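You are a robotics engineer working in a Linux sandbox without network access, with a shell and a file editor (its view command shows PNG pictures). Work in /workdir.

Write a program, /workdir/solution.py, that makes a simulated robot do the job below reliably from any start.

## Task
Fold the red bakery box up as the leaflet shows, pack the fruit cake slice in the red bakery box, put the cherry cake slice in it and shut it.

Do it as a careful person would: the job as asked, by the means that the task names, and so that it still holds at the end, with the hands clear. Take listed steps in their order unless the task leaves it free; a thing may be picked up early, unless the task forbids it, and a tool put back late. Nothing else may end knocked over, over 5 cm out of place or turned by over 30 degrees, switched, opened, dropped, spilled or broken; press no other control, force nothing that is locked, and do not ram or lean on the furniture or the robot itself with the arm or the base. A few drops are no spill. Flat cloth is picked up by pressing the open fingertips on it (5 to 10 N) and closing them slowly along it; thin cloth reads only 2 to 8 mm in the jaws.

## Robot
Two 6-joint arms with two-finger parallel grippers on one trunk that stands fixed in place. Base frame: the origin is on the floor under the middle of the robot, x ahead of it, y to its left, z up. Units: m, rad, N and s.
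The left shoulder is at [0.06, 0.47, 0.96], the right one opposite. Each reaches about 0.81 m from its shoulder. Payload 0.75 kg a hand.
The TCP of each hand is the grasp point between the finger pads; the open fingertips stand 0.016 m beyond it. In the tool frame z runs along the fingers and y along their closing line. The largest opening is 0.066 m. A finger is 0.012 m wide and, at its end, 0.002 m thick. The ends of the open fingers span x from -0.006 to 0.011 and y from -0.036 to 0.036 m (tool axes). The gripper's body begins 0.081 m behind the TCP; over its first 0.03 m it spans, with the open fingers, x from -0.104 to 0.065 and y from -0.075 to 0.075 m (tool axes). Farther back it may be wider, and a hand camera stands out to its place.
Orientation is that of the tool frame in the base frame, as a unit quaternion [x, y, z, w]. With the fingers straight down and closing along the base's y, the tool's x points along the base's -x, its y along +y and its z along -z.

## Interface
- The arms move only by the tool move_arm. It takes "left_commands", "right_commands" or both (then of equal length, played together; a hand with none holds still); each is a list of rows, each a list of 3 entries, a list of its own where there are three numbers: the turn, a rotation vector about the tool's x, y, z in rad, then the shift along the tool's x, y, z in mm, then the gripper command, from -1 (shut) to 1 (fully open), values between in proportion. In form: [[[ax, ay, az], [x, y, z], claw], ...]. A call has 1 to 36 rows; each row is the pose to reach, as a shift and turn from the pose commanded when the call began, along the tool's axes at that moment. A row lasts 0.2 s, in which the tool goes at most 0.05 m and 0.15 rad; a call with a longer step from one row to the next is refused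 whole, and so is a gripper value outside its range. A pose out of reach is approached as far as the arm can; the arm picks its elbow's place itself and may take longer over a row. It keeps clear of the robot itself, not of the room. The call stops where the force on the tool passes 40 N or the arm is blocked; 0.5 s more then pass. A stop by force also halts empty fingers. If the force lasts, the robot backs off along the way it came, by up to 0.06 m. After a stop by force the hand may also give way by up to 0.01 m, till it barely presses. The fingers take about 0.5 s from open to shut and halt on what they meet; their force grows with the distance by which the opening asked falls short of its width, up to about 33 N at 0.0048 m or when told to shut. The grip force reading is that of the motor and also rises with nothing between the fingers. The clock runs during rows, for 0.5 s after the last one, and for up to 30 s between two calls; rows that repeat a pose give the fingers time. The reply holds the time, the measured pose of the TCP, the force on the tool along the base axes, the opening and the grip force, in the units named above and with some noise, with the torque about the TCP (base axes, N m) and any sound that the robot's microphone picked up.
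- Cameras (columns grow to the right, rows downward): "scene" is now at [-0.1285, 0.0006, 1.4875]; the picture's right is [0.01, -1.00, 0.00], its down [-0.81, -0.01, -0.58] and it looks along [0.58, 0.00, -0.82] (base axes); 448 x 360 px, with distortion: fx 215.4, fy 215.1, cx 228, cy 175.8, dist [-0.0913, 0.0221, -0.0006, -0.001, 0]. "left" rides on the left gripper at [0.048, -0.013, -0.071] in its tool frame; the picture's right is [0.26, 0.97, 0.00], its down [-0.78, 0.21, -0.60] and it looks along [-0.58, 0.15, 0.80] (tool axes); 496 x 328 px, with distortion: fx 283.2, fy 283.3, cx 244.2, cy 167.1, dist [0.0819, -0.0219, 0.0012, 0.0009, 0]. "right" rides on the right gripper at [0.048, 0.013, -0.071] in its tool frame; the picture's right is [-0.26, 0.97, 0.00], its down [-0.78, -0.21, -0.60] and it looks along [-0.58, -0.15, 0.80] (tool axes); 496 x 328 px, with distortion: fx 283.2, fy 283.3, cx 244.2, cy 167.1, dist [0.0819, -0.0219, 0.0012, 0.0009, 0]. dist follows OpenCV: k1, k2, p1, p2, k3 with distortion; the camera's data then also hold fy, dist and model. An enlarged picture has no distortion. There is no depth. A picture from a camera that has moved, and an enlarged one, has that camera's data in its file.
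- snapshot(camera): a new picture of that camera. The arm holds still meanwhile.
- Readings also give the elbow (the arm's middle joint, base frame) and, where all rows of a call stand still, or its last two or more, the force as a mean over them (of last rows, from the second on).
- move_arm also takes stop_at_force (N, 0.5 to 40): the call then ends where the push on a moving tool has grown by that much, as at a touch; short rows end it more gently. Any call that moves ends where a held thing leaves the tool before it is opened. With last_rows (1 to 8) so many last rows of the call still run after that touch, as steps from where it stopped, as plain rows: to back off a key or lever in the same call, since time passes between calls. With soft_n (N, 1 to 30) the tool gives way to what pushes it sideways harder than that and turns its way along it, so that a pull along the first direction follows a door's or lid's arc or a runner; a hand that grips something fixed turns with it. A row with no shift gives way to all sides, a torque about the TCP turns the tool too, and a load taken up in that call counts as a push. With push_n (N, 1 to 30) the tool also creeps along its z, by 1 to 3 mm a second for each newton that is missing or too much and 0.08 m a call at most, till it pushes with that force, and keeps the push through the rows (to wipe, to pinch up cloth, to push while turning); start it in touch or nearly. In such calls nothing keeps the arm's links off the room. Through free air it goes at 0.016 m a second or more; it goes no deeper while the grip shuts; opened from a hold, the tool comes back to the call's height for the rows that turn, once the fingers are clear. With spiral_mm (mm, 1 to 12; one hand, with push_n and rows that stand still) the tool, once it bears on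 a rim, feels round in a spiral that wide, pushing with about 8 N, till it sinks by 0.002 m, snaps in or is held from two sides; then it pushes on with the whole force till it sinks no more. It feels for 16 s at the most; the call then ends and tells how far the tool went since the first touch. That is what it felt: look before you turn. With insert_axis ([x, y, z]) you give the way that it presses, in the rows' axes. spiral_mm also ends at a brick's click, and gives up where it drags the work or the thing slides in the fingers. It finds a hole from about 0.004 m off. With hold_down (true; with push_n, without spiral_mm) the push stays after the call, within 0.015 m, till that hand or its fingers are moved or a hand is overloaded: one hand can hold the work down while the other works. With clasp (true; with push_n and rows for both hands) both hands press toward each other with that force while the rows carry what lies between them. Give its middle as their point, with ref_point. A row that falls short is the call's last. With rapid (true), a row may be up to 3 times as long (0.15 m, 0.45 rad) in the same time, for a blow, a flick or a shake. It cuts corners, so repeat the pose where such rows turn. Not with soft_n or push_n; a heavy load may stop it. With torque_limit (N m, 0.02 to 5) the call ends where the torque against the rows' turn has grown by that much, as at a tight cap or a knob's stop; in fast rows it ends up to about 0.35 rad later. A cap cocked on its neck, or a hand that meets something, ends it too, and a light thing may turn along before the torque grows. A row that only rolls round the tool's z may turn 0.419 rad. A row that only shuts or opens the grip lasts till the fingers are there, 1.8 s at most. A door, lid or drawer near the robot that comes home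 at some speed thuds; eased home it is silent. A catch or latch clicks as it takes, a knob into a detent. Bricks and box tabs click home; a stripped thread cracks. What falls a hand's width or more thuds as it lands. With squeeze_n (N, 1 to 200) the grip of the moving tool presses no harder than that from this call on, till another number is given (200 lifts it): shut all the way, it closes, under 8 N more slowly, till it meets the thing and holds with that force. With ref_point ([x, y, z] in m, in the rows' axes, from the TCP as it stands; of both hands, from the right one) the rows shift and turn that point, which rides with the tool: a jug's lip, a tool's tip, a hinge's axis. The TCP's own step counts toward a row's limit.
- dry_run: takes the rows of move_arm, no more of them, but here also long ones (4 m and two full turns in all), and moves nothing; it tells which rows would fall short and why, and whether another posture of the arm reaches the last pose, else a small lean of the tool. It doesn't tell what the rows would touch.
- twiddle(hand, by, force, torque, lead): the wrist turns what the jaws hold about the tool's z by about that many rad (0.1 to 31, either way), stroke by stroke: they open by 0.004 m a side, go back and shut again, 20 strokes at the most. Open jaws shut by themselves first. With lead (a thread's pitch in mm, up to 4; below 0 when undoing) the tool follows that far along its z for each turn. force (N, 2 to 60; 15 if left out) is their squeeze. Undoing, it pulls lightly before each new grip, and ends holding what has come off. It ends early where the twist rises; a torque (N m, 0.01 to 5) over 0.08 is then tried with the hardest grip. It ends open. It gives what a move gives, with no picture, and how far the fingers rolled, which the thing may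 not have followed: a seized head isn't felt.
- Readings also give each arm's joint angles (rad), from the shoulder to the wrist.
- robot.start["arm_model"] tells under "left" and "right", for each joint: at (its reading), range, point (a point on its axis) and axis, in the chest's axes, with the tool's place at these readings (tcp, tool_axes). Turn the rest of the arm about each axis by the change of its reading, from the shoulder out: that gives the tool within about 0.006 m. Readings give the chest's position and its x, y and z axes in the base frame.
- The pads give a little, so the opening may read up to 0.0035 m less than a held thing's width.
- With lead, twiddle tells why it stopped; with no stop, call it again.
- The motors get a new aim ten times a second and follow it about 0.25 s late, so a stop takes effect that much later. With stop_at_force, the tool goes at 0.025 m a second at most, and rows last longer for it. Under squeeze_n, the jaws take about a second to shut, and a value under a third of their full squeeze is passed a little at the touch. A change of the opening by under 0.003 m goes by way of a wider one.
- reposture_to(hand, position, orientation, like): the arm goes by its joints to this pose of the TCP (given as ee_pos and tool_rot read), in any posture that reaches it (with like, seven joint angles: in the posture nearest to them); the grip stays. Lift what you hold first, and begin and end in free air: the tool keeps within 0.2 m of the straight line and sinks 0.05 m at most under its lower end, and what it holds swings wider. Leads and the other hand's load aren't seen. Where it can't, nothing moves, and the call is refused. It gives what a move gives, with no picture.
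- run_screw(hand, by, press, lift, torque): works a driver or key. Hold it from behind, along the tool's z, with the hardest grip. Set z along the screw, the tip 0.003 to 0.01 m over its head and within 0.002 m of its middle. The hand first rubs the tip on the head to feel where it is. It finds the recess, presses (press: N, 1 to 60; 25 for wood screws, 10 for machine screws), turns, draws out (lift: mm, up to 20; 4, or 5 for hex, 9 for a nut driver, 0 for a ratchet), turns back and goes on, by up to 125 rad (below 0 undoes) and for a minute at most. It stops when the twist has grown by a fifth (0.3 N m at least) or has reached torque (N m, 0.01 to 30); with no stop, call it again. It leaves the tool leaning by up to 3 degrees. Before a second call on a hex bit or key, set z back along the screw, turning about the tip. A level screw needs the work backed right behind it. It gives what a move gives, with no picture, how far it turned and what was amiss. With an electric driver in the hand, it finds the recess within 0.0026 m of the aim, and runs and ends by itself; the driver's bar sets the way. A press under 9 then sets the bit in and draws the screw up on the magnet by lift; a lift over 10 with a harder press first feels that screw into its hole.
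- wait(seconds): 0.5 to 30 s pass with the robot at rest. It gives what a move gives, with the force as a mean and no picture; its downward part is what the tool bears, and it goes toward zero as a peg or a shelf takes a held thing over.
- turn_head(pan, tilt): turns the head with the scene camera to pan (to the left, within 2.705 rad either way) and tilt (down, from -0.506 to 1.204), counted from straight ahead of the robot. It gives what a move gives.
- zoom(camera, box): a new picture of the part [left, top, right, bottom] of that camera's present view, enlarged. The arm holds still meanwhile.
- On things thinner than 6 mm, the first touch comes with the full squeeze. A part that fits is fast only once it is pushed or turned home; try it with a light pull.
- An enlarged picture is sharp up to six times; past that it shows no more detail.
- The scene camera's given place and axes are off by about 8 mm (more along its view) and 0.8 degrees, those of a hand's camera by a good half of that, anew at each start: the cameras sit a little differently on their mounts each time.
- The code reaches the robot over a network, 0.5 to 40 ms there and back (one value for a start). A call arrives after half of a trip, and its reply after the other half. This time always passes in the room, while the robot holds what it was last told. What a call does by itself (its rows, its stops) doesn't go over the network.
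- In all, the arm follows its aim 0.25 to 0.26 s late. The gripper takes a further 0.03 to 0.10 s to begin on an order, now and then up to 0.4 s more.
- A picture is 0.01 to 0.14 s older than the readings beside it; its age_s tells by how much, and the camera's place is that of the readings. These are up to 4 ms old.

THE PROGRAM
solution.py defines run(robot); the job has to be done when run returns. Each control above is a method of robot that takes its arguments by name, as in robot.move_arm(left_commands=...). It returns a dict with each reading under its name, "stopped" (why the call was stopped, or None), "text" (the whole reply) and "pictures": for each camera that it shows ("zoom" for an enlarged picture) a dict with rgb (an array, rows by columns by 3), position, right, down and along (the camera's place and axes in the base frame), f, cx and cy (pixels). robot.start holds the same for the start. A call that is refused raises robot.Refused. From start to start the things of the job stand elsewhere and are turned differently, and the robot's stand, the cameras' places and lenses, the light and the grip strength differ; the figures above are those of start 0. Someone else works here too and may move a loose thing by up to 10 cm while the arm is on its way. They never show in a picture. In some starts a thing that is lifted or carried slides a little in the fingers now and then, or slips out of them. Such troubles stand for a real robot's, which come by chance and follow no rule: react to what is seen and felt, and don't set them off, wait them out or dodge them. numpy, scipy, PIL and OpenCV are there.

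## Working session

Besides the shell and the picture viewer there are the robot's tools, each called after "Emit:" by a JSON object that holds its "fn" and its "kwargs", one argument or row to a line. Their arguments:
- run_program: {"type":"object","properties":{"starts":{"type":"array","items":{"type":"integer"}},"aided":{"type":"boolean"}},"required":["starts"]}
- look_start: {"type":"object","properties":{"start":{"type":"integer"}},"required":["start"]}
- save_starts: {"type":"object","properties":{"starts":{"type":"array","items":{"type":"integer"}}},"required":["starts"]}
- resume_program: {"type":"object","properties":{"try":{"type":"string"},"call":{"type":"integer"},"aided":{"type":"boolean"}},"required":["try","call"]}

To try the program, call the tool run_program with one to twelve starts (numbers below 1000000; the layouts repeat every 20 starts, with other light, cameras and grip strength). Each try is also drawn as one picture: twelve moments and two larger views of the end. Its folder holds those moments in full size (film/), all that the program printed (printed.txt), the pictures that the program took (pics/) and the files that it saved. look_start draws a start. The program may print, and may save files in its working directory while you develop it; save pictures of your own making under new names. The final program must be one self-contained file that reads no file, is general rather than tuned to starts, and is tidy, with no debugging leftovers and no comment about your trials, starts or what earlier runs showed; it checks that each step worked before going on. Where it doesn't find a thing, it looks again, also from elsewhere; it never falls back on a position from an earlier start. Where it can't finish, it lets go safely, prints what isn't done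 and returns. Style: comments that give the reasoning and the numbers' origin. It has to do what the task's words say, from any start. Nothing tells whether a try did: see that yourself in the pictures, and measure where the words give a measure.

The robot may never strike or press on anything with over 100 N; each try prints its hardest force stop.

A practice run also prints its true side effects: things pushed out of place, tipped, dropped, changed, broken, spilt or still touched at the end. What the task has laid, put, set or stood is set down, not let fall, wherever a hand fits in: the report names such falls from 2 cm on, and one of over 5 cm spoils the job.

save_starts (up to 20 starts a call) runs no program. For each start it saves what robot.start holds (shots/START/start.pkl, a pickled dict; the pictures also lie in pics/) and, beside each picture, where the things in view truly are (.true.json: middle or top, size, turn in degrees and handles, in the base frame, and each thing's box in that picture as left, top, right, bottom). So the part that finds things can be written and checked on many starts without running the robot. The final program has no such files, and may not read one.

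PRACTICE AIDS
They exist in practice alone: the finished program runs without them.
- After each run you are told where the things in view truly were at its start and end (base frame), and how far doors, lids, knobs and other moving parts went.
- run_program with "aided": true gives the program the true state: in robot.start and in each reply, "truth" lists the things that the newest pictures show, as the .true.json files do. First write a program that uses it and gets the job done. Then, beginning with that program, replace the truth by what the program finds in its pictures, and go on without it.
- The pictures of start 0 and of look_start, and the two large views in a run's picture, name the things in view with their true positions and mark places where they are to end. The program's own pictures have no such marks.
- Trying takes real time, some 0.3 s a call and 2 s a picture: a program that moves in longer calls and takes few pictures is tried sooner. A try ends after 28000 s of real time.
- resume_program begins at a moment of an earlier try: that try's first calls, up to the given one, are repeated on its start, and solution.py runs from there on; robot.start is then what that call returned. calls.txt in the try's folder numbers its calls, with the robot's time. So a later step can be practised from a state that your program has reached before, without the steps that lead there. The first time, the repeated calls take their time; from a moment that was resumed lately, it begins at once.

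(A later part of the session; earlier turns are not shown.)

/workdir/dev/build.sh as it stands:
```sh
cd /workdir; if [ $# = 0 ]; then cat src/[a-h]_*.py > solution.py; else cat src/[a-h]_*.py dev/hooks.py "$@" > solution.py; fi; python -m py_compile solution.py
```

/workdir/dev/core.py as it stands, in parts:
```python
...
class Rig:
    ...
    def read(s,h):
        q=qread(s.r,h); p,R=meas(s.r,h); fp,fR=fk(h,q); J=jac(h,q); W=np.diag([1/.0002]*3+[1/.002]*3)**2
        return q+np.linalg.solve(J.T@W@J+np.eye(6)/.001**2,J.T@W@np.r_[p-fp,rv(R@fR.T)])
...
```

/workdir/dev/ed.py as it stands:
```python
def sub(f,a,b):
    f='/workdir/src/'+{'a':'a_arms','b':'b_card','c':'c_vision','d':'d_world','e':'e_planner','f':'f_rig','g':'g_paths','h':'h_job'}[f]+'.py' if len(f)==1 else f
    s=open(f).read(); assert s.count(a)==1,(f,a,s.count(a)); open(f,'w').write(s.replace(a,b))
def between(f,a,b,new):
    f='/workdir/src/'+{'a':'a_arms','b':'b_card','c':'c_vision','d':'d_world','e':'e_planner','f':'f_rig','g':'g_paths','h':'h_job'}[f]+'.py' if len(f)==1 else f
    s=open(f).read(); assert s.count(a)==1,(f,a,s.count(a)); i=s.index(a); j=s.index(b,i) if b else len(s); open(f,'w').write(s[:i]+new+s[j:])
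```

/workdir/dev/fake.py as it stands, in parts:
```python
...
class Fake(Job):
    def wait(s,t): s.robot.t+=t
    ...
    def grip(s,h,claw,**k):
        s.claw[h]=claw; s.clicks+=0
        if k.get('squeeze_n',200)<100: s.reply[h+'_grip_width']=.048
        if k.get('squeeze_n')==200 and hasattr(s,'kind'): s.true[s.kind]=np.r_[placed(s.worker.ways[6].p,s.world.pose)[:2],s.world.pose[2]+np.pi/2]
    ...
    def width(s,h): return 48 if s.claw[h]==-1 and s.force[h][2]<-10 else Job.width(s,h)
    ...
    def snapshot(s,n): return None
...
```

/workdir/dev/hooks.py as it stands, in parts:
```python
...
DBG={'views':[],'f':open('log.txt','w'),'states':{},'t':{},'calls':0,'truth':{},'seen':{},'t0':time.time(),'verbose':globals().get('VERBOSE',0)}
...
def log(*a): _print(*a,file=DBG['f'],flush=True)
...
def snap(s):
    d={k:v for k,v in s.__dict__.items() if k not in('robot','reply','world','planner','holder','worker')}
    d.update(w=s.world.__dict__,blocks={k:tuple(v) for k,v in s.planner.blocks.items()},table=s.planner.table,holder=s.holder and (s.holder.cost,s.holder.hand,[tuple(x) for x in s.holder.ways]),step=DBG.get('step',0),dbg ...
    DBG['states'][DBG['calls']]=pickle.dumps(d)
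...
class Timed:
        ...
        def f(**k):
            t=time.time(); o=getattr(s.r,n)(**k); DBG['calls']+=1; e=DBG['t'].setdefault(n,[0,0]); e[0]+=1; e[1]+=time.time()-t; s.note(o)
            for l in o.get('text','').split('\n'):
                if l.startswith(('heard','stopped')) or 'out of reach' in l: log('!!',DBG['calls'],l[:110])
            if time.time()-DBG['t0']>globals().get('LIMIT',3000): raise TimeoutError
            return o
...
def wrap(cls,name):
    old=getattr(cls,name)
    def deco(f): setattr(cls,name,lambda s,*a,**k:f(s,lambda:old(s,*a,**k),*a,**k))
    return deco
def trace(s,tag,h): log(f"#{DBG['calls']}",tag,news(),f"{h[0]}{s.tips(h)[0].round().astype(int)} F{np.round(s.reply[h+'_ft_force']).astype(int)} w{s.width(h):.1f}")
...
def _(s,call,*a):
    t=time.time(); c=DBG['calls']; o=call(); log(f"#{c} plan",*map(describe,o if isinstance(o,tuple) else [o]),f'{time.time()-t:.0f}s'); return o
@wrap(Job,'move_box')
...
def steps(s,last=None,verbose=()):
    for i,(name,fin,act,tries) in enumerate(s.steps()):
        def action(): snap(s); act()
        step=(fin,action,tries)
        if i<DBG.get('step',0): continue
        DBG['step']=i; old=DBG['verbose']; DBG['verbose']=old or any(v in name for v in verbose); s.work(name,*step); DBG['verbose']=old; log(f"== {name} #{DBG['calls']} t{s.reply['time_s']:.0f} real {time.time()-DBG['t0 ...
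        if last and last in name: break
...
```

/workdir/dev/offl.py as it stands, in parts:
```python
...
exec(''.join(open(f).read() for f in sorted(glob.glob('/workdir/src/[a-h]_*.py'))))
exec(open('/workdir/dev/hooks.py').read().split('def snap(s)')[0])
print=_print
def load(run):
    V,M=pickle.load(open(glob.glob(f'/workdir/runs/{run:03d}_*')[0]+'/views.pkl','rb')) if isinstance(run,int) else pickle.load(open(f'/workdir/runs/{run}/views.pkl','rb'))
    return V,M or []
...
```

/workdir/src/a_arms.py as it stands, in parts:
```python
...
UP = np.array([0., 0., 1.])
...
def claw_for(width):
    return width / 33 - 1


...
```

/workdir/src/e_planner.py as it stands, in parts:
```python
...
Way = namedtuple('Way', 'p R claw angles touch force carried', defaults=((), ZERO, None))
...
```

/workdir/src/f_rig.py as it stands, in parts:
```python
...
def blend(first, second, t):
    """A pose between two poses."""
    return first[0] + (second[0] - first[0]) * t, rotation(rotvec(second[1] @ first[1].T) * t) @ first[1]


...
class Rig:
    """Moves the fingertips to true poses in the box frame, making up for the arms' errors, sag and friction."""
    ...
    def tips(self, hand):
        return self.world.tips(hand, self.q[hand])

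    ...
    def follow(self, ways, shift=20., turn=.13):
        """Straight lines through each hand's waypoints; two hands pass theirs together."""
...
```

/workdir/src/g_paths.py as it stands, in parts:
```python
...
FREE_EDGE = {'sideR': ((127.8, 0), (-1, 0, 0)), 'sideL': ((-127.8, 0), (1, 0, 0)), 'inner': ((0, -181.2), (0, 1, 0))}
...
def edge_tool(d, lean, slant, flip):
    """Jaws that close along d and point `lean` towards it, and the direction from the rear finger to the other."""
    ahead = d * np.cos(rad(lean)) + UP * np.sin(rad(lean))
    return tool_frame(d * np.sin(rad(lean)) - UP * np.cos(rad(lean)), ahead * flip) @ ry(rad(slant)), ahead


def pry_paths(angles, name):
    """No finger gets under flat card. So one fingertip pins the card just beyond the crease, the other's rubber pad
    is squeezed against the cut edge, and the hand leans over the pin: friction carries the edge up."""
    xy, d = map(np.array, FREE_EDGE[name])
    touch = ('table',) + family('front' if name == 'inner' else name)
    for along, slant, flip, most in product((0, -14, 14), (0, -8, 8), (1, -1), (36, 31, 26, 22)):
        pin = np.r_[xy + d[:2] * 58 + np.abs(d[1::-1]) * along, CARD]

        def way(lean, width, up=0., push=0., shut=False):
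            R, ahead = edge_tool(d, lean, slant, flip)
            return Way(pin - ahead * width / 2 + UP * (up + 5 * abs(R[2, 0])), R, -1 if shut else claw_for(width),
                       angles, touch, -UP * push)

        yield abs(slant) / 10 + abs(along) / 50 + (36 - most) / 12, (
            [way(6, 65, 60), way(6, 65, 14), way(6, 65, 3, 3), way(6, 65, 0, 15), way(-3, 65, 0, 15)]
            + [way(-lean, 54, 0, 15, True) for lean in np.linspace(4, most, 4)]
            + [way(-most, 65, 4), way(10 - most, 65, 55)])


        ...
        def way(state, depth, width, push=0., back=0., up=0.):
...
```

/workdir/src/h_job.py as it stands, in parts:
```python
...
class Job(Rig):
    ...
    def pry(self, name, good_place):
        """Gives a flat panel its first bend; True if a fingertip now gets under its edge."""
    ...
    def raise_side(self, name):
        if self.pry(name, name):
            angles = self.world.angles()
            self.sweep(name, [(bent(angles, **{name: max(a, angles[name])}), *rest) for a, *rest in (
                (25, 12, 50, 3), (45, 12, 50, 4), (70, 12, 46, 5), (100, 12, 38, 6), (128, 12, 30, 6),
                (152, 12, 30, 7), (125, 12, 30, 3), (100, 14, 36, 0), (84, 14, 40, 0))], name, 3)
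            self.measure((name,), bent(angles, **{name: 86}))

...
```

```bash
cd /workdir; cat > dev/last.sh <<'EOF'
for d in $(ls -d /workdir/runs/* | tail -${2:-1}); do echo $d; sed -e 's/  */ /g' -e 's/\[ /[/g' -e 's/ \]/]/g' -e 's/\.0\([],]\)/\1/g' $d/log.txt | grep -v '^== ' | cut -c1-${1:-200}; done; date
EOF
sh dev/last.sh 150 2
```

```text
/workdir/runs/080_start4
#12 plan l2.0/g46/az-53t10[-102,14,3] 0s
#29 wait sideL=33 <r 423 -5 z1 -5 t0> <f 386 -314 z20 -114 t0> <c 466 -356 z20 -121 t0> l[-97 13 18] F[-10 7 17] w48.1
#34 t36 measured sideL 13(13) [426. -3. -4.] sideL=13 <r 427 -6 z1 -5 t0>
#43 moved l0.5/g65/az-30t12[0,30,4] [450. 100. -4.] [449. 87. -7.] <r 451 83 z1 -7 t0>
#34 plan r1.3/g15/az15t41[-116,-16,18] l0.6/g38/az-120t12[30,0,4] 16s
!! 54 stopped in row 15 (right hand): the force on the tool passed its limit at 40 N (the readings are from after th
>> raising sideL: stopped in row 15 (right hand): the force on the tool passed its limit at 40 N (the readings are from after the stop); the commanded
#61 t73 measured sideR 1(0) sideL 12(79) [470. 87. -4.] sideL=79 feL=-2 beL=-2 <r 472 83 z1 -4 t0>
#62 t73 measured sideL 78(79) [470. 87. -4.] 
#63 t73 measured feR -0(0) [470. 87. -4.] 
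#64 t73 measured feL -1(-2) [470. 87. -4.] 
#65 t73 measured front -0(0) top 0(-0) inner 0(-0) [470. 87. -4.] 
#75 moved l0.4/g33/az0t0[-76,-12,27] [390. 120. 28.] [392. 119. 28.] <r 394 117 z2 27 t0>
#66 plan l0.5/g44/az180t6[102,0,3] 8s
#91 wait <r 362 106 z1 27 t0> l[86 8 4] F[3 -2 6] w0.0
#98 t110 measured sideR -1(-0) [349. 100. 27.] <r 351 99 z2 26 t0>
#98 plan l0.8/g44/az180t6[102,-14,3] 0s
#114 wait <r 323 90 z1 25 t0> l[85 -6 5] F[2 -2 4] w0.0
#121 t137 measured sideR -1(-0) [312. 84. 25.] <r 314 83 z2 24 t0>
#121 plan l0.9/g44/az180t6[102,14,3] 0s
#137 wait beL=4 <r 299 75 z2 22 t0> l[87 23 7] F[1 0 4] w0.0
#144 t165 measured sideR -1(0) [293. 69. 20.] <r 295 68 z1 19 t0>
#144 plan l0.9/g44/az180t6[102,0,3] 4s
#160 wait <r 292 67 z1 19 t0> l[86 7 6] F[2 -2 4] w0.9
#167 t196 measured sideR -1(0) [286. 61. 17.] <r 288 60 z2 16 t0>
#167 plan l1.1/g44/az180t6[102,-14,3] 4s
#183 wait sideL=83 <r 277 54 z1 11 t0> l[86 -5 6] F[1 -2 4] w0.2
#190 t228 measured sideR -1(0) sideL 73(83) [269. 51. 9.] <r 271 50 z2 8 t0>
#190 plan l1.3/g42/az180t6[102,14,3] 3s
#213 wait sideL=78 <r 275 52 z1 8 t0> l[86 22 6] F[2 -2 4] w0.0
#220 t263 measured sideR -1(0) sideL 73(84) [264. 49. 7.] sideL=84 <r 267 49 z2 6 t0>
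#220 plan l1.3/g40/az180t6[102,0,3] 4s
#236 wait <r 258 46 z2 2 t0> l[85 9 5] F[1 -1 4] w0.0
#243 t295 measured sideR -1(0) sideL 73(86) [254. 45. 1.] sideL=86
#243 plan l1.4/g31/az127t10[102,0,3] 3s
#260 wait l[86 7 6] F[2 -2 4] w0.1
#267 t327 measured sideR -1(0) sideL 73(86) [254. 45. 1.] 
#267 plan l1.5/g32/az180t6[102,-14,3] 4s
#284 wait <r 255 45 z1 0 t0> l[87 -4 6] F[0 4 6] w0.4
#291 t359 measured sideR -0(0) sideL 73(86) [254. 44. 1.] 
#291 plan l1.6/g31/az127t10[102,-14,3] 3s
#308 wait l[85 -7 7] F[2 -3 4] w0.1
#315 t391 measured sideR -0(0) sideL 73(86) [254. 44. 1.] 
#315 plan l1.6/g32/az180t6[102,14,3] 3s
#331 wait l[85 23 6] F[2 -1 4] w0.0
#338 t422 measured sideR -1(0) sideL 73(86) [254. 43. 1.] 
#338 plan l1.6/g32/az180t6[102,0,3] 3s
#361 wait sideL=79 <r 262 43 z1 0 t0> l[85 10 6] F[2 -2 4] w0.0
#368 t457 measured sideR -0(0) sideL 73(86) [254. 42. 1.] sideL=86 <r 257 42 z2 0 t0>
#368 plan l1.7/g31/az-127t10[102,0,3] 3s
#384 wait l[88 10 6] F[2 -1 4] w0.1
#391 t489 measured sideR -0(0) sideL 73(86) [254. 42. 1.] 
#391 plan l1.7/g31/az127t10[102,0,3] 3s
#411 wait sideL=78 <r 267 43 z2 2 t0> l[85 7 8] F[1 -2 4] w0.0
#418 t522 measured sideR -0(1) sideL 73(83) [256. 43. 1.] sideL=83 <r 258 43 z2 0 t0>
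STUCK it did not take
END 499 521.9 {'move_arm': (253, 332), 'snapshot': (74, 35), 'zoom': (74, 30), 'wait': (15, 32), 'reposture_to': (2, 2)} 
/workdir/runs/080_start7
#12 plan l0.5/g44/az180t6[102,0,3] 0s
#25 wait <r 400 183 z1 68 t0> <f 507 -116 z20 -47 t0> <c 576 -59 z20 -54 t0> l[86 8 6] F[-7 9 4] w0.0
#32 t35 measured sideR -0(0) [396. 164. 67.] <r 400 166 z1 67 t0>
#32 plan l0.8/g44/az180t6[102,-14,3] 0s
#55 wait <r 392 160 z1 66 t0> l[86 -5 5] F[-7 8 5] w0.0
#62 t65 measured sideR 0(0) [388. 141. 65.] <r 392 144 z2 65 t0>
#62 plan l0.9/g44/az180t6[102,0,3] 0s
#76 wait <r 372 116 z2 63 t0> l[87 8 6] F[-8 10 5] w0.1
#83 t90 measured sideR -0(-0) [366. 99. 61.] <r 370 101 z2 62 t0> <f 509 -120 z20 -47 t0> <c 578 -62 z20 -54 t0>
#92 moved l0.6/g41/az0t0[0,30,3] [390. 140. 61.] [395. 140. 63.] <r 399 142 z1 63 t0>
#83 plan l0.9/g44/az180t6[102,14,3] 8s
#112 wait <r 393 139 z2 63 t0> l[86 22 6] F[-7 8 5] w0.0
#119 t128 measured sideR -0(0) [389. 121. 62.] <r 393 123 z1 62 t0>
#128 moved l0.6/g41/az0t0[0,30,3] [390. 140. 62.] [394. 139. 62.] <r 397 141 z1 63 t0>
#119 plan l1.1/g44/az180t6[102,-14,3] 8s
#142 wait <r 382 120 z1 62 t0> l[86 -5 5] F[-9 11 5] w0.0
#149 t163 measured sideR -0(-0) [376. 102. 61.] <r 380 105 z2 61 t0> <f 511 -123 z20 -47 t0> <c 579 -65 z20 -54 t0>
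#158 moved l0.6/g41/az0t0[0,30,3] [390. 140. 61.] [394. 140. 62.] <r 397 142 z2 62 t0>
#149 plan l1.2/g44/az180t6[102,0,3] 8s
#179 wait <r 390 139 z1 62 t0> l[86 8 5] F[-8 10 5] w0.0
#186 t202 measured sideR -0(0) [385. 119. 61.] <r 389 122 z1 61 t0>
#195 moved l0.6/g41/az0t0[0,30,3] [390. 140. 61.] [394. 139. 61.] <r 397 142 z2 61 t0>
#186 plan l1.3/g44/az180t6[102,14,3] 8s
#209 wait <r 383 120 z2 61 t0> l[87 22 5] F[-6 10 4] w0.2
#216 t239 measured sideR -0(-0) [378. 102. 60.] <r 382 105 z2 61 t0>
#225 moved l0.6/g41/az0t0[0,30,3] [390. 140. 60.] [393. 138. 61.] <r 397 141 z1 62 t0>
#216 plan l1.3/g42/az-127t10[102,0,3] 9s
#239 wait <r 377 124 z2 59 t0> l[88 8 6] F[-7 9 4] w0.0
#246 t276 measured sideR 0(-0) [373. 105. 58.] <r 376 108 z2 58 t0>
#255 moved l0.6/g41/az0t0[0,30,3] [390. 140. 58.] [395. 142. 59.] <r 399 145 z1 60 t0>
#246 plan l1.4/g41/az127t10[102,0,3] 9s
#270 wait <r 380 123 z1 59 t0> l[86 7 6] F[-10 11 5] w0.0
#277 t311 measured sideR -0(-0) [375. 104. 58.] <r 378 107 z2 58 t0>
#286 moved l0.6/g41/az0t0[0,30,3] [390. 140. 58.] [393. 138. 58.] <r 397 141 z2 59 t0>
#277 plan l1.5/g44/az180t6[102,-14,3] 9s
#301 wait <r 394 139 z1 59 t0> l[87 -6 6] F[-8 10 6] w1.0
#308 t348 measured sideR -0(0) [389. 121. 58.] <r 392 124 z1 58 t0>
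#317 moved l0.6/g41/az0t0[0,30,3] [390. 140. 58.] [394. 140. 59.] <r 397 144 z1 59 t0>
#308 plan l1.6/g42/az-127t10[102,-14,3] 8s
#334 wait <r 377 125 z1 57 t0> l[88 -6 5] F[-7 9 5] w0.0
#341 t384 measured sideR 0(-0) [372. 104. 56.] <r 376 107 z2 56 t0>
#350 moved l0.6/g41/az0t0[0,30,3] [390. 140. 56.] [395. 142. 57.] <r 398 145 z2 58 t0>
#341 plan l1.6/g44/az180t6[102,0,3] 8s
#364 wait <r 383 124 z2 58 t0> l[85 8 5] F[-8 9 5] w0.0
#371 t420 measured sideR -0(-0) [378. 105. 56.] <r 381 109 z2 57 t0>
#380 moved l0.6/g41/az0t0[0,30,3] [390. 140. 56.] [394. 142. 58.] <r 398 145 z1 58 t0>
#371 plan l1.6/g41/az127t10[102,-14,3] 8s
#397 wait <r 377 125 z1 55 t0> l[86 -7 6] F[-8 10 6] w0.0
#404 t456 measured sideR -0(-0) [371. 106. 54.] <r 374 109 z2 54 t0>
#413 moved l0.6/g41/az0t0[0,30,3] [390. 140. 54.] [393. 137. 55.] <r 397 141 z1 55 t0>
#404 plan l1.6/g44/az180t6[102,14,3] 8s
#429 wait <r 380 119 z2 55 t0> l[86 22 6] F[-6 8 4] w0.1
#436 t493 measured sideR -0(-0) [375. 103. 54.] <r 378 106 z2 54 t0>
STUCK it did not take
END 383 493.4 {'move_arm': (257, 256), 'snapshot': (83, 38), 'zoom': (82, 34), 'wait': (14, 22)} 
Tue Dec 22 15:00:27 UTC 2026
```

```bash
cd /workdir; cat > /tmp/e.py <<'EOF'
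exec(open('/workdir/dev/ed.py').read())
between('h','        # The rear tip stands on the table.','        self.grip(hand, -1, squeeze_n=12)','''        # The hand leans on till the rear tip just leaves the table: then the pin has the load.
        lowest = np.inf
        for t in np.linspace(0, 1, 16)[1:]:
            p, R = blend(first, last, t)
            self.follow({hand: [first._replace(p=p, R=R)]})
            p, R = self.tips(hand)
            rear = p[2] - R[2, 1] * np.sign(R[:, 1] @ FREE_EDGE[name][1]) * 32.5
            lowest = min(lowest, rear)
            if rear > lowest + .45:
                break
''')
EOF
python /tmp/e.py; python dev/res.py 080_start4 34 2>&1 | tail -1; cat dev/res.py
cat > dev/e1.py <<'EOF'
LIMIT=700
_do=Rig.do
def do(s,o,a,b,**k):
    if not DBG.get('fine'): return _do(s,o,a,b,**k)
    for i in range(len(o.ways))[a:b]:
        _do(s,o,i,i+1,**k); s.snapshot('scene'); trace(s,f'way{i}{o.ways[i].p.round()}',o.hand)
Rig.do=do
@wrap(Job,'brace')
def _(s,call,f): call(); DBG['fine']=f.any()
@wrap(Job,'wait')
def _(s,call,t):
    call(); s.snapshot('scene'); h=s.worker.hand; trace(s,'wait',h)
def test(s):
    s.raise_side('sideL'); snap(s); DBG['verbose']=1; s.pry('sideR','sideR')
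EOF
sh dev/build.sh dev/resume.py dev/e1.py
```

```text
ValueError: invalid literal for int() with base 10: '080_start4'
import sys,pickle,base64,glob
d=glob.glob(f'/workdir/runs/{int(sys.argv[1]):03d}_*')[0]
open('/workdir/dev/resume.py','w').write('RESUME=%r\n'%base64.b64encode(pickle.load(open(d+'/states.pkl','rb'))[int(sys.argv[2])]))
print(d, [l for l in open(d+'/calls.txt') if l.split()[0]==sys.argv[2]])
```

Emit:
{"fn": "resume_program", "kwargs": {
  "try": "runs/080_start4",
  "call": 34,
  "aided": true
}}

```text
start 4: the program ran to its end; ended at 45 s after 4 calls; force stops 0; side effects: none; picture: runs/081_start4/film.png
truly, at the start (base frame, m): red bakery box middle [0.422, -0.005, 0.741], turned -5.0 degrees; fruit cake slice middle [0.386, -0.314, 0.76], turned -114.0 degrees; red bakery box inside top [0.422, -0.003, 0.743], turned -5.0 degrees; cherry cake slice middle [0.466, -0.356, 0.76], turned -121.0 degrees; serving board middle [0.426, -0.335, 0.745], turned -117.0 degrees; red bakery box left back ear middle [0.329, 0.103, 0.741], turned to 0.0 degrees (shut 90.0, open 0.0); red bakery box left side middle [0.32, 0.004, 0.741], turned to -0.0 degrees (shut 90.0, open 0.0); red bakery box inner wall middle [0.408, -0.161, 0.741], turned to 0.0 degrees (shut 90.0, open 0.0); red bakery box back wall middle [0.431, 0.094, 0.741], turned to -0.0 degrees (shut 90.0, open 0.0); red bakery box wall top middle [0.411, -0.133, 0.741], turned to -0.0 degrees (shut 90.0, open 0.0); red bakery box left lid wing middle [0.349, 0.2, 0.741], turned to 0.0 degrees (shut 90.0, open 0.0); red bakery box left front ear middle [0.312, -0.096, 0.741], turned to -0.0 degrees (shut 90.0, open 0.0); red bakery box front wall middle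 [0.413, -0.104, 0.741], turned to -0.0 degrees (shut 90.0, open 0.0); red bakery box lid middle [0.439, 0.189, 0.741], turned to 0.0 degrees (shut 90.0, open 0.0); red bakery box right front ear middle [0.515, -0.114, 0.741], turned to -0.0 degrees (shut 90.0, open 0.0); red bakery box right back ear middle [0.533, 0.085, 0.741], turned to 0.0 degrees (shut 90.0, open 0.0)
truly, at the end (base frame, m): red bakery box middle [0.427, -0.006, 0.741], turned -5.0 degrees; fruit cake slice middle [0.386, -0.314, 0.76], turned -114.0 degrees; red bakery box inside top [0.427, -0.004, 0.743], turned -5.0 degrees; cherry cake slice middle [0.466, -0.356, 0.76], turned -121.0 degrees; red bakery box left back ear middle [0.335, 0.102, 0.747], turned to 0.1 degrees (shut 90.0, open 0.0); red bakery box left lid wing middle [0.353, 0.199, 0.742], turned to 0.0 degrees (shut 90.0, open 0.0); red bakery box back wall middle [0.436, 0.093, 0.742], turned to 0.1 degrees (shut 90.0, open 0.0); red bakery box lid middle [0.444, 0.188, 0.742], turned to -0.1 degrees (shut 90.0, open 0.0); red bakery box left side middle [0.326, 0.003, 0.747], turned to 13.4 degrees (shut 90.0, open 0.0); red bakery box lid flap middle [0.452, 0.277, 0.742], turned to -0.0 degrees (shut 90.0, open 0.0); red bakery box right lid wing middle [0.535, 0.183, 0.742], turned to -0.0 degrees (shut 90.0, open 0.0); red bakery box right back ear middle [0.537, 0.084, 0.742], turned to 0.0 degrees (shut 90.0, open 0.0); red bakery box left front ear middle [0.317, -0.097, 0.747], turned to -0.0 degrees (shut 90.0, open 0.0); red bakery box right side middle [0.529, -0.015, 0.741], turned to -0.0 degrees (shut 90.0, open 0.0); red bakery box front wall middle [0.418, -0.105, 0.742], turned to 0.4 degrees (shut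 90.0, open 0.0); red bakery box wall top middle [0.416, -0.134, 0.742], turned to -0.0 degrees (shut 90.0, open 0.0)
truly, parts that move: red bakery box left back ear turns from 90 (shut) to 0 (open) degrees: 0 at the start, 0 to 0.1 on the way, 0.1 at the end; red bakery box left side turns from 90 (shut) to 0 (open) degrees: -0 at the start, -0 to 33.4 on the way, 13.4 at the end; red bakery box inner wall turns from 90 (shut) to 0 (open) degrees: 0 at the start, 0 to 0 on the way, -0 at the end; red bakery box back wall turns from 90 (shut) to 0 (open) degrees: -0 at the start, -0 to 0.3 on the way, 0.1 at the end; red bakery box wall top turns from 90 (shut) to 0 (open) degrees: -0 at the start, -0 to -0 on the way, -0 at the end; red bakery box left lid wing turns from 90 (shut) to 0 (open) degrees: 0 at the start, 0 to 0 on the way, 0 at the end; red bakery box left front ear turns from 90 (shut) to 0 (open) degrees: -0 at the start, -0 to -0 on the way, -0 at the end; red bakery box front wall turns from 90 (shut) to 0 (open) degrees: -0 at the start, -0 to 0.4 on the way, 0.4 at the end
```

```bash
cd /workdir; sh dev/last.sh 150
```

```text
/workdir/runs/081_start4
!! 374 left hand out of reach, approached as far as the arm can: row 15 (row 15: joint 6 at its end (1 is at the shou
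STUCK a pose was out of reach
END 25 45.5 {'move_arm': (2, 3), 'reposture_to': (2, 1)} sideL=13 <r 427 -6 z1 -5 t0> <f 386 -314 z20 -114 t0> <c 466 -356 z20 -121 t0>
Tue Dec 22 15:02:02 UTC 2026
```

```bash
cd /workdir; sed -i "s#^d=glob.*#d=glob.glob('/workdir/runs/'+sys.argv[1]+'*')[0]#" dev/res.py; python dev/res.py 080_start4 34 && sh dev/build.sh dev/resume.py dev/e1.py
```

```text
Traceback (most recent call last):
  File "/workdir/dev/res.py", line 3, in <module>
    open('/workdir/dev/resume.py','w').write('RESUME=%r\n'%base64.b64encode(pickle.load(open(d+'/states.pkl','rb'))[int(sys.argv[2])]))
                                                                            ~~~~~~~~~~~~~~~~~~~~~~~~~~~~~~~~~~~~~~~^^^^^^^^^^^^^^^^^^
KeyError: 34
```

Emit:
{"fn": "resume_program", "kwargs": {
  "try": "runs/080_start4",
  "call": 34,
  "aided": true
}}

```text
start 4: the program ran to its end; ended at 45 s after 4 calls; force stops 0; side effects: none; picture: runs/082_start4/film.png
truly, at the start (base frame, m): red bakery box middle [0.422, -0.005, 0.741], turned -5.0 degrees; fruit cake slice middle [0.386, -0.314, 0.76], turned -114.0 degrees; red bakery box inside top [0.422, -0.003, 0.743], turned -5.0 degrees; cherry cake slice middle [0.466, -0.356, 0.76], turned -121.0 degrees; serving board middle [0.426, -0.335, 0.745], turned -117.0 degrees; red bakery box left back ear middle [0.329, 0.103, 0.741], turned to 0.0 degrees (shut 90.0, open 0.0); red bakery box left side middle [0.32, 0.004, 0.741], turned to -0.0 degrees (shut 90.0, open 0.0); red bakery box inner wall middle [0.408, -0.161, 0.741], turned to 0.0 degrees (shut 90.0, open 0.0); red bakery box back wall middle [0.431, 0.094, 0.741], turned to -0.0 degrees (shut 90.0, open 0.0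); red bakery box wall top middle [0.411, -0.133, 0.741], turned to -0.0 degrees (shut 90.0, open 0.0); red bakery box left lid wing middle [0.349, 0.2, 0.741], turned to 0.0 degrees (shut 90.0, open 0.0); red bakery box left front ear middle [0.312, -0.096, 0.741], turned to -0.0 degrees (shut 90.0, open 0.0); red bakery box front wall middle [0.413, -0.104, 0.741], turned to -0.0 degrees (shut 90.0, open 0.0); red bakery box lid middle [0.439, 0.189, 0.741], turned to 0.0 degrees (shut 90.0, open 0.0); red bakery box right front ear middle [0.515, -0.114, 0.741], turned to -0.0 degrees (shut 90.0, open 0.0); red bakery box right back ear middle [0.533, 0.085, 0.741], turned to 0.0 degrees (shut 90.0, open 0.0)
truly, at the end (base frame, m): red bakery box middle [0.427, -0.006, 0.741], turned -5.0 degrees; fruit cake slice middle [0.386, -0.314, 0.76], turned -114.0 degrees; red bakery box inside top [0.427, -0.004, 0.743], turned -5.0 degrees; cherry cake slice middle [0.466, -0.356, 0.76], turned -121.0 degrees; red bakery box left back ear middle [0.335, 0.102, 0.747], turned to 0.1 degrees (shut 90.0, open 0.0); red bakery box left lid wing middle [0.353, 0.199, 0.742], turned to 0.0 degrees (shut 90.0, open 0.0); red bakery box back wall middle [0.436, 0.093, 0.742], turned to 0.1 degrees (shut 90.0, open 0.0); red bakery box lid middle [0.444, 0.188, 0.742], turned to -0.1 degrees (shut 90.0, open 0.0); red bakery box left side middle [0.326, 0.003, 0.747], turned to 13.4 degrees (shut 90.0, open 0.0); red bakery box lid flap middle [0.452, 0.277, 0.742], turned to -0.0 degrees (shut 90.0, open 0.0); red bakery box right lid wing middle [0.535, 0.183, 0.742], turned to -0.0 degrees (shut 90.0, open 0.0); red bakery box right back ear middle [0.537, 0.084, 0.742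], turned to 0.0 degrees (shut 90.0, open 0.0); red bakery box left front ear middle [0.317, -0.097, 0.747], turned to -0.0 degrees (shut 90.0, open 0.0); red bakery box right side middle [0.529, -0.015, 0.741], turned to -0.0 degrees (shut 90.0, open 0.0); red bakery box front wall middle [0.418, -0.105, 0.742], turned to 0.4 degrees (shut 90.0, open 0.0); red bakery box wall top middle [0.416, -0.134, 0.742], turned to -0.0 degrees (shut 90.0, open 0.0)
truly, parts that move: red bakery box left back ear turns from 90 (shut) to 0 (open) degrees: 0 at the start, 0 to 0.1 on the way, 0.1 at the end; red bakery box left side turns from 90 (shut) to 0 (open) degrees: -0 at the start, -0 to 13.4 on the way, 13.4 at the end; red bakery box inner wall turns from 90 (shut) to 0 (open) degrees: 0 at the start, 0 to 0 on the way, -0 at the end; red bakery box back wall turns from 90 (shut) to 0 (open) degrees: -0 at the start, -0 to 0.1 on the way, 0.1 at the end; red bakery box wall top turns from 90 (shut) to 0 (open) degrees: -0 at the start, -0 to -0 on the way, -0 at the end; red bakery box left lid wing turns from 90 (shut) to 0 (open) degrees: 0 at the start, 0 to 0 on the way, 0 at the end; red bakery box left front ear turns from 90 (shut) to 0 (open) degrees: -0 at the start, -0 to -0 on the way, -0 at the end; red bakery box front wall turns from 90 (shut) to 0 (open) degrees: -0 at the start, -0 to 0.4 on the way, 0.4 at the end
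```

```bash
cd /workdir; sh dev/last.sh 150
```

```text
/workdir/runs/082_start4
!! 374 left hand out of reach, approached as far as the arm can: row 15 (row 15: joint 6 at its end (1 is at the shou
STUCK a pose was out of reach
END 6 45.4 {'move_arm': (2, 3), 'reposture_to': (2, 1)} sideL=13 <r 427 -6 z1 -5 t0> <f 386 -314 z20 -114 t0> <c 466 -356 z20 -121 t0>
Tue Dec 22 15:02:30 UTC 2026
```

```bash
cd /workdir; python - <<'EOF'
exec(open('/workdir/dev/ed.py').read())
sub('/workdir/dev/hooks.py',"    t=time.time(); c=DBG['calls']; o=call(); log(","    snap(s); t=time.time(); c=DBG['calls']; o=call(); log(")
EOF
python dev/res.py 080_start4 12 && sh dev/build.sh dev/resume.py dev/e1.py && echo ok
```

```text
/workdir/runs/080_start4 ['12 9.3 s zoom\n']
ok
```

Emit:
{"fn": "resume_program", "kwargs": {
  "try": "runs/080_start4",
  "call": 12,
  "aided": true
}}

```text
start 4: the program ran to its end; ended at 71 s after 60 calls; force stops 1, the hardest at 40 N; side effects: sb box is still touched; sb box left side is still touched; picture: runs/083_start4/film.png
truly, at the start (base frame, m): red bakery box middle [0.422, -0.005, 0.741], turned -5.0 degrees; fruit cake slice middle [0.386, -0.314, 0.76], turned -114.0 degrees; red bakery box inside top [0.422, -0.003, 0.743], turned -5.0 degrees; cherry cake slice middle [0.466, -0.356, 0.76], turned -121.0 degrees; serving board middle [0.426, -0.335, 0.745], turned -117.0 degrees; red bakery box left back ear middle [0.329, 0.103, 0.741], turned to 0.0 degrees (shut 90.0, open 0.0); red bakery box left side middle [0.32, 0.004, 0.741], turned to -0.0 degrees (shut 90.0, open 0.0); red bakery box inner wall middle [0.408, -0.161, 0.741], turned to 0.0 degrees (shut 90.0, open 0.0); red bakery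 box back wall middle [0.431, 0.094, 0.741], turned to -0.0 degrees (shut 90.0, open 0.0); red bakery box wall top middle [0.411, -0.133, 0.741], turned to -0.0 degrees (shut 90.0, open 0.0); red bakery box left lid wing middle [0.349, 0.2, 0.741], turned to 0.0 degrees (shut 90.0, open 0.0); red bakery box left front ear middle [0.312, -0.096, 0.741], turned to -0.0 degrees (shut 90.0, open 0.0); red bakery box front wall middle [0.413, -0.104, 0.741], turned to -0.0 degrees (shut 90.0, open 0.0); red bakery box lid middle [0.439, 0.189, 0.741], turned to 0.0 degrees (shut 90.0, open 0.0); red bakery box right front ear middle [0.515, -0.114, 0.741], turned to -0.0 degrees (shut 90.0, open 0.0); red bakery box right back ear middle [0.533, 0.085, 0.741], turned to 0.0 degrees (shut 90.0, open 0.0)
truly, at the end (base frame, m): red bakery box middle [0.451, 0.082, 0.741], turned -8.0 degrees; red bakery box inside top [0.451, 0.084, 0.743], turned -8.0 degrees; cherry cake slice middle [0.466, -0.356, 0.76], turned -121.0 degrees; red bakery box left side middle [0.396, 0.09, 0.757], turned to 143.0 degrees (shut 90.0, open 0.0); red bakery box right side middle [0.552, 0.068, 0.742], turned to 0.3 degrees (shut 90.0, open 0.0); red bakery box back wall middle [0.465, 0.181, 0.742], turned to 0.1 degrees (shut 90.0, open 0.0); red bakery box front wall middle [0.437, -0.017, 0.742], turned to 0.1 degrees (shut 90.0, open 0.0); red bakery box right back ear middle [0.566, 0.166, 0.742], turned to 0.3 degrees (shut 90.0, open 0.0); red bakery box left back ear middle [0.403, 0.187, 0.765], turned to -20.3 degrees (shut 90.0, open 0.0); red bakery box wall top middle [0.433, -0.045, 0.742], turned to -0.1 degrees (shut 90.0, open 0.0); red bakery box right front ear middle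 [0.538, -0.031, 0.742], turned to 0.3 degrees (shut 90.0, open 0.0); red bakery box inner wall middle [0.429, -0.074, 0.742], turned to -0.0 degrees (shut 90.0, open 0.0); red bakery box lid middle [0.478, 0.274, 0.742], turned to -0.1 degrees (shut 90.0, open 0.0); red bakery box right lid wing middle [0.569, 0.265, 0.742], turned to 0.0 degrees (shut 90.0, open 0.0); red bakery box left lid wing middle [0.388, 0.29, 0.742], turned to 0.1 degrees (shut 90.0, open 0.0); red bakery box lid flap middle [0.491, 0.363, 0.742], turned to 0.0 degrees (shut 90.0, open 0.0)
truly, parts that move: red bakery box left back ear turns from 90 (shut) to 0 (open) degrees: 0 at the start, -21.3 to 0.1 on the way, -20.3 at the end; red bakery box left side turns from 90 (shut) to 0 (open) degrees: -0 at the start, -0 to 143.8 on the way, 143 at the end; red bakery box inner wall turns from 90 (shut) to 0 (open) degrees: 0 at the start, 0 to 0 on the way, -0 at the end; red bakery box back wall turns from 90 (shut) to 0 (open) degrees: -0 at the start, -0 to 0.2 on the way, 0.1 at the end; red bakery box wall top turns from 90 (shut) to 0 (open) degrees: -0 at the start, -0.1 to -0 on the way, -0.1 at the end; red bakery box left lid wing turns from 90 (shut) to 0 (open) degrees: 0 at the start, 0 to 0.1 on the way, 0.1 at the end; red bakery box left front ear turns from 90 (shut) to 0 (open) degrees: -0 at the start, -0 to 0.4 on the way, -0 at the end; red bakery box front wall turns from 90 (shut) to 0 (open) degrees: -0 at the start, -0 to 0.8 on the way, 0.1 at the end
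```

```bash
cd /workdir; sh dev/last.sh 130
```

```text
/workdir/runs/083_start4
#12 plan l2.0/g46/az-53t10[-102,14,3] 0s
#31 wait sideL=8 <r 410 2 z1 -6 t0> <f 386 -314 z20 -114 t0> <c 466 -356 z20 -121 t0> l[-89 23 5] F[9 -9 7] w0.0
#36 t37 measured sideL 7(8) [428. -3. -4.] <r 430 -5 z1 -5 t0>
#45 moved l0.5/g65/az-30t12[0,30,4] [450. 100. -4.] [448. 84. -7.] <r 450 81 z1 -8 t0>
#36 plan r1.5/g13/az15t41[-117,-16,18] l0.6/g38/az-120t12[30,0,4] 15s
#57 way2[-117. -16. 18.] r[-118 -15 20] F[-6 -17 12] w49.5
#59 way3[-101. -16. 18.] r[-107 -13 20] F[-9 -17 8] w50.0
#61 way4[-97. -16. 29.] sideL=20 r[-98 -14 27] F[-2 2 -10] w50.6
#63 way5[-87. -16. 44.] sideL=42 r[-88 -14 43] F[-6 -1 -10] w50.6
#65 way6[-74. -16. 53.] sideL=80 r[-68 -16 54] F[-3 0 -9] w46.6
#67 way7[-57. -16. 53.] sideL=114 r[-48 -17 52] F[-12 -21 4] w38.8
#69 way8[-42. -16. 43.] sideL=136 r[-36 -18 44] F[-12 -20 9] w29.9
!! 70 stopped in row 2 (right hand): the force on the tool passed its limit at 40 N (the readings are from after the
STUCK stopped in row 2 (right hand): the force on the tool passed its limit at 40 N (the readings are from after the stop); the co
END 63 71.0 {'move_arm': (34, 36), 'zoom': (6, 3), 'snapshot': (17, 8), 'wait': (1, 3), 'reposture_to': (2, 1)} sideL=143 beL=-20
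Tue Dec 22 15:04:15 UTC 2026
```

```bash
cd /workdir; ls runs/083_start4/film | tail -4; ls runs/083_start4/pics | tail -4
```

```text
08_64s.png
09_66s.png
10_67s.png
11_71s.png
077_scene.json
077_scene.png
079_scene.json
079_scene.png
```

View /workdir/runs/083_start4/film.png

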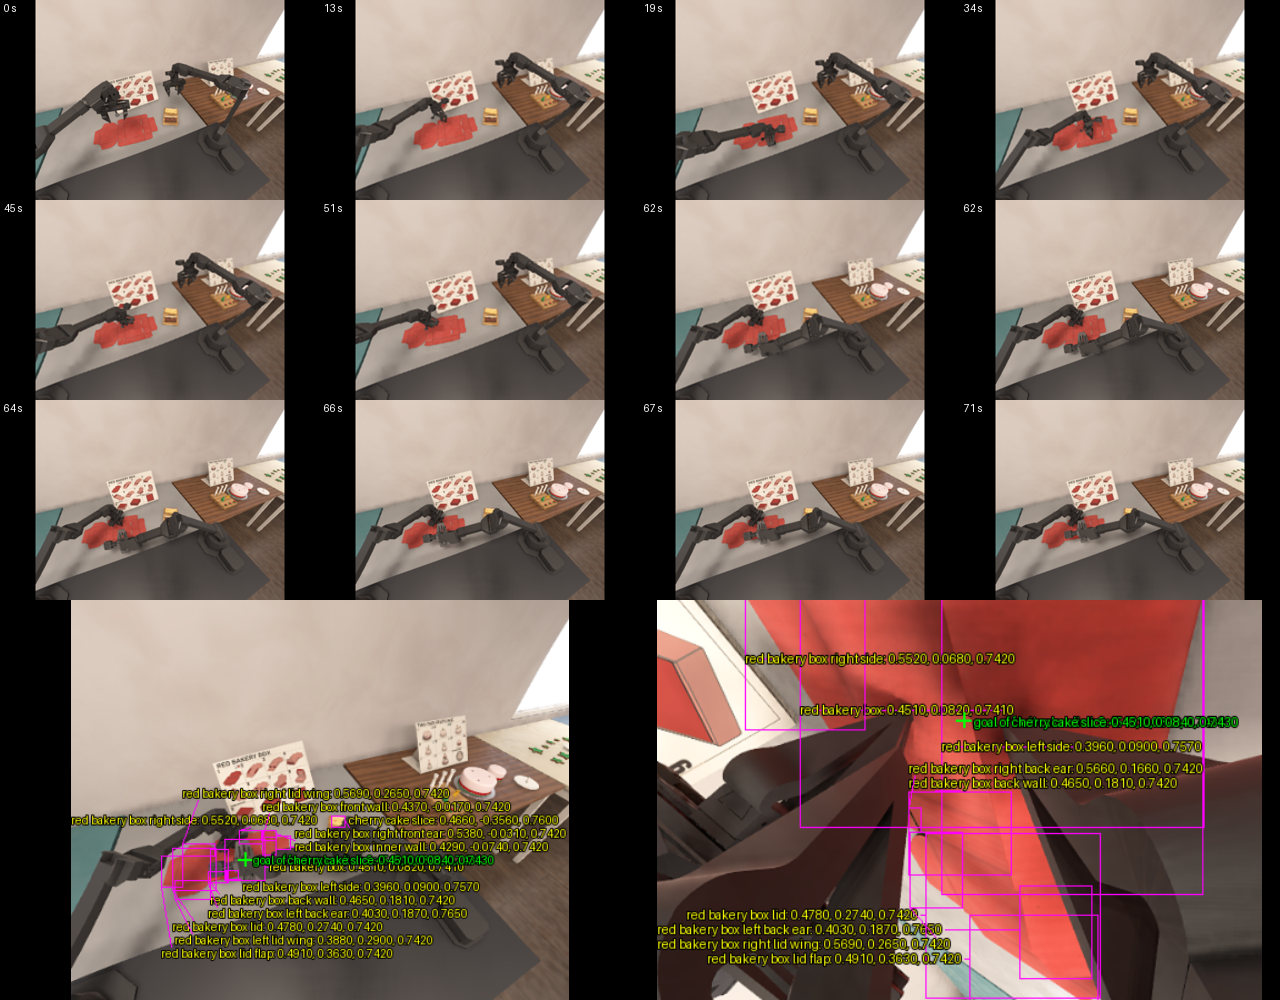

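```bash
cd /workdir; cat > /tmp/e.py <<'EOF'
exec(open('/workdir/dev/ed.py').read())
sub('g','(1, -1), (36, 31, 26, 22)):','(1, -1), (31, 26, 22)):')
sub('g','(36 - most) / 12','(31 - most) / 10')
sub('g','''        def way(lean, width, up=0., push=0., shut=False):
            R, ahead = edge_tool(d, lean, slant, flip)
            return Way(pin - ahead * width / 2 + UP * (up + 5 * abs(R[2, 0])), R, -1 if shut else claw_for(width),
                       angles, touch, -UP * push)
''','''        def way(lean, width, up=0., push=0.):
            R, ahead = edge_tool(d, lean, slant, flip)
            return Way(pin - ahead * width / 2 + UP * (up + 5 * abs(R[2, 0])), R, claw_for(width), angles, touch,
                       -UP * push)
''')
sub('g','''[way(-lean, 54, 0, 15, True) for lean in''','''[way(-lean, 54, 0, 15)._replace(claw=claw_for(40)) for lean in''')
sub('h','''        self.grip(hand, -1, squeeze_n=12)
        self.do(option, 5, 9, turn=.08)
        self.wait(3)
        held = self.width(hand) > 42 ''','''        self.grip(hand, option.ways[5].claw, squeeze_n=16)
        self.do(option, 5, 9)
        self.wait(2)
        held = self.width(hand) > 44 ''')
sub('h','''                (25, 12, 50, 3), (45, 12, 50, 4), (70, 12, 46, 5), (100, 12, 38, 6), (128, 12, 30, 6),
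                (152, 12, 30, 7), (125, 12, 30, 3), (100, 14, 36, 0), (84, 14, 40, 0))], name, 3)''','''                (25, 12, 50, 3), (45, 12, 50, 4), (70, 12, 46, 4), (100, 12, 38, 4), (120, 12, 30, 4),
                (137, 12, 30, 5), (120, 12, 30, 2), (100, 14, 36, 0), (84, 14, 40, 0))], name, 3)''')
sub('/workdir/dev/hooks.py','        step=(fin,action,tries)','        step=(fin,action,min(tries,globals().get("TRIES",3)))')
EOF
python /tmp/e.py; cat > dev/e1.py <<'EOF'
LIMIT=1500
@wrap(Job,'wait')
def _(s,call,t):
    call(); s.snapshot('scene'); h=s.worker.hand; trace(s,'wait',h)
def test(s): steps(s,last='locking')
EOF
sh dev/build.sh dev/e1.py
```

```text
(no output)
```

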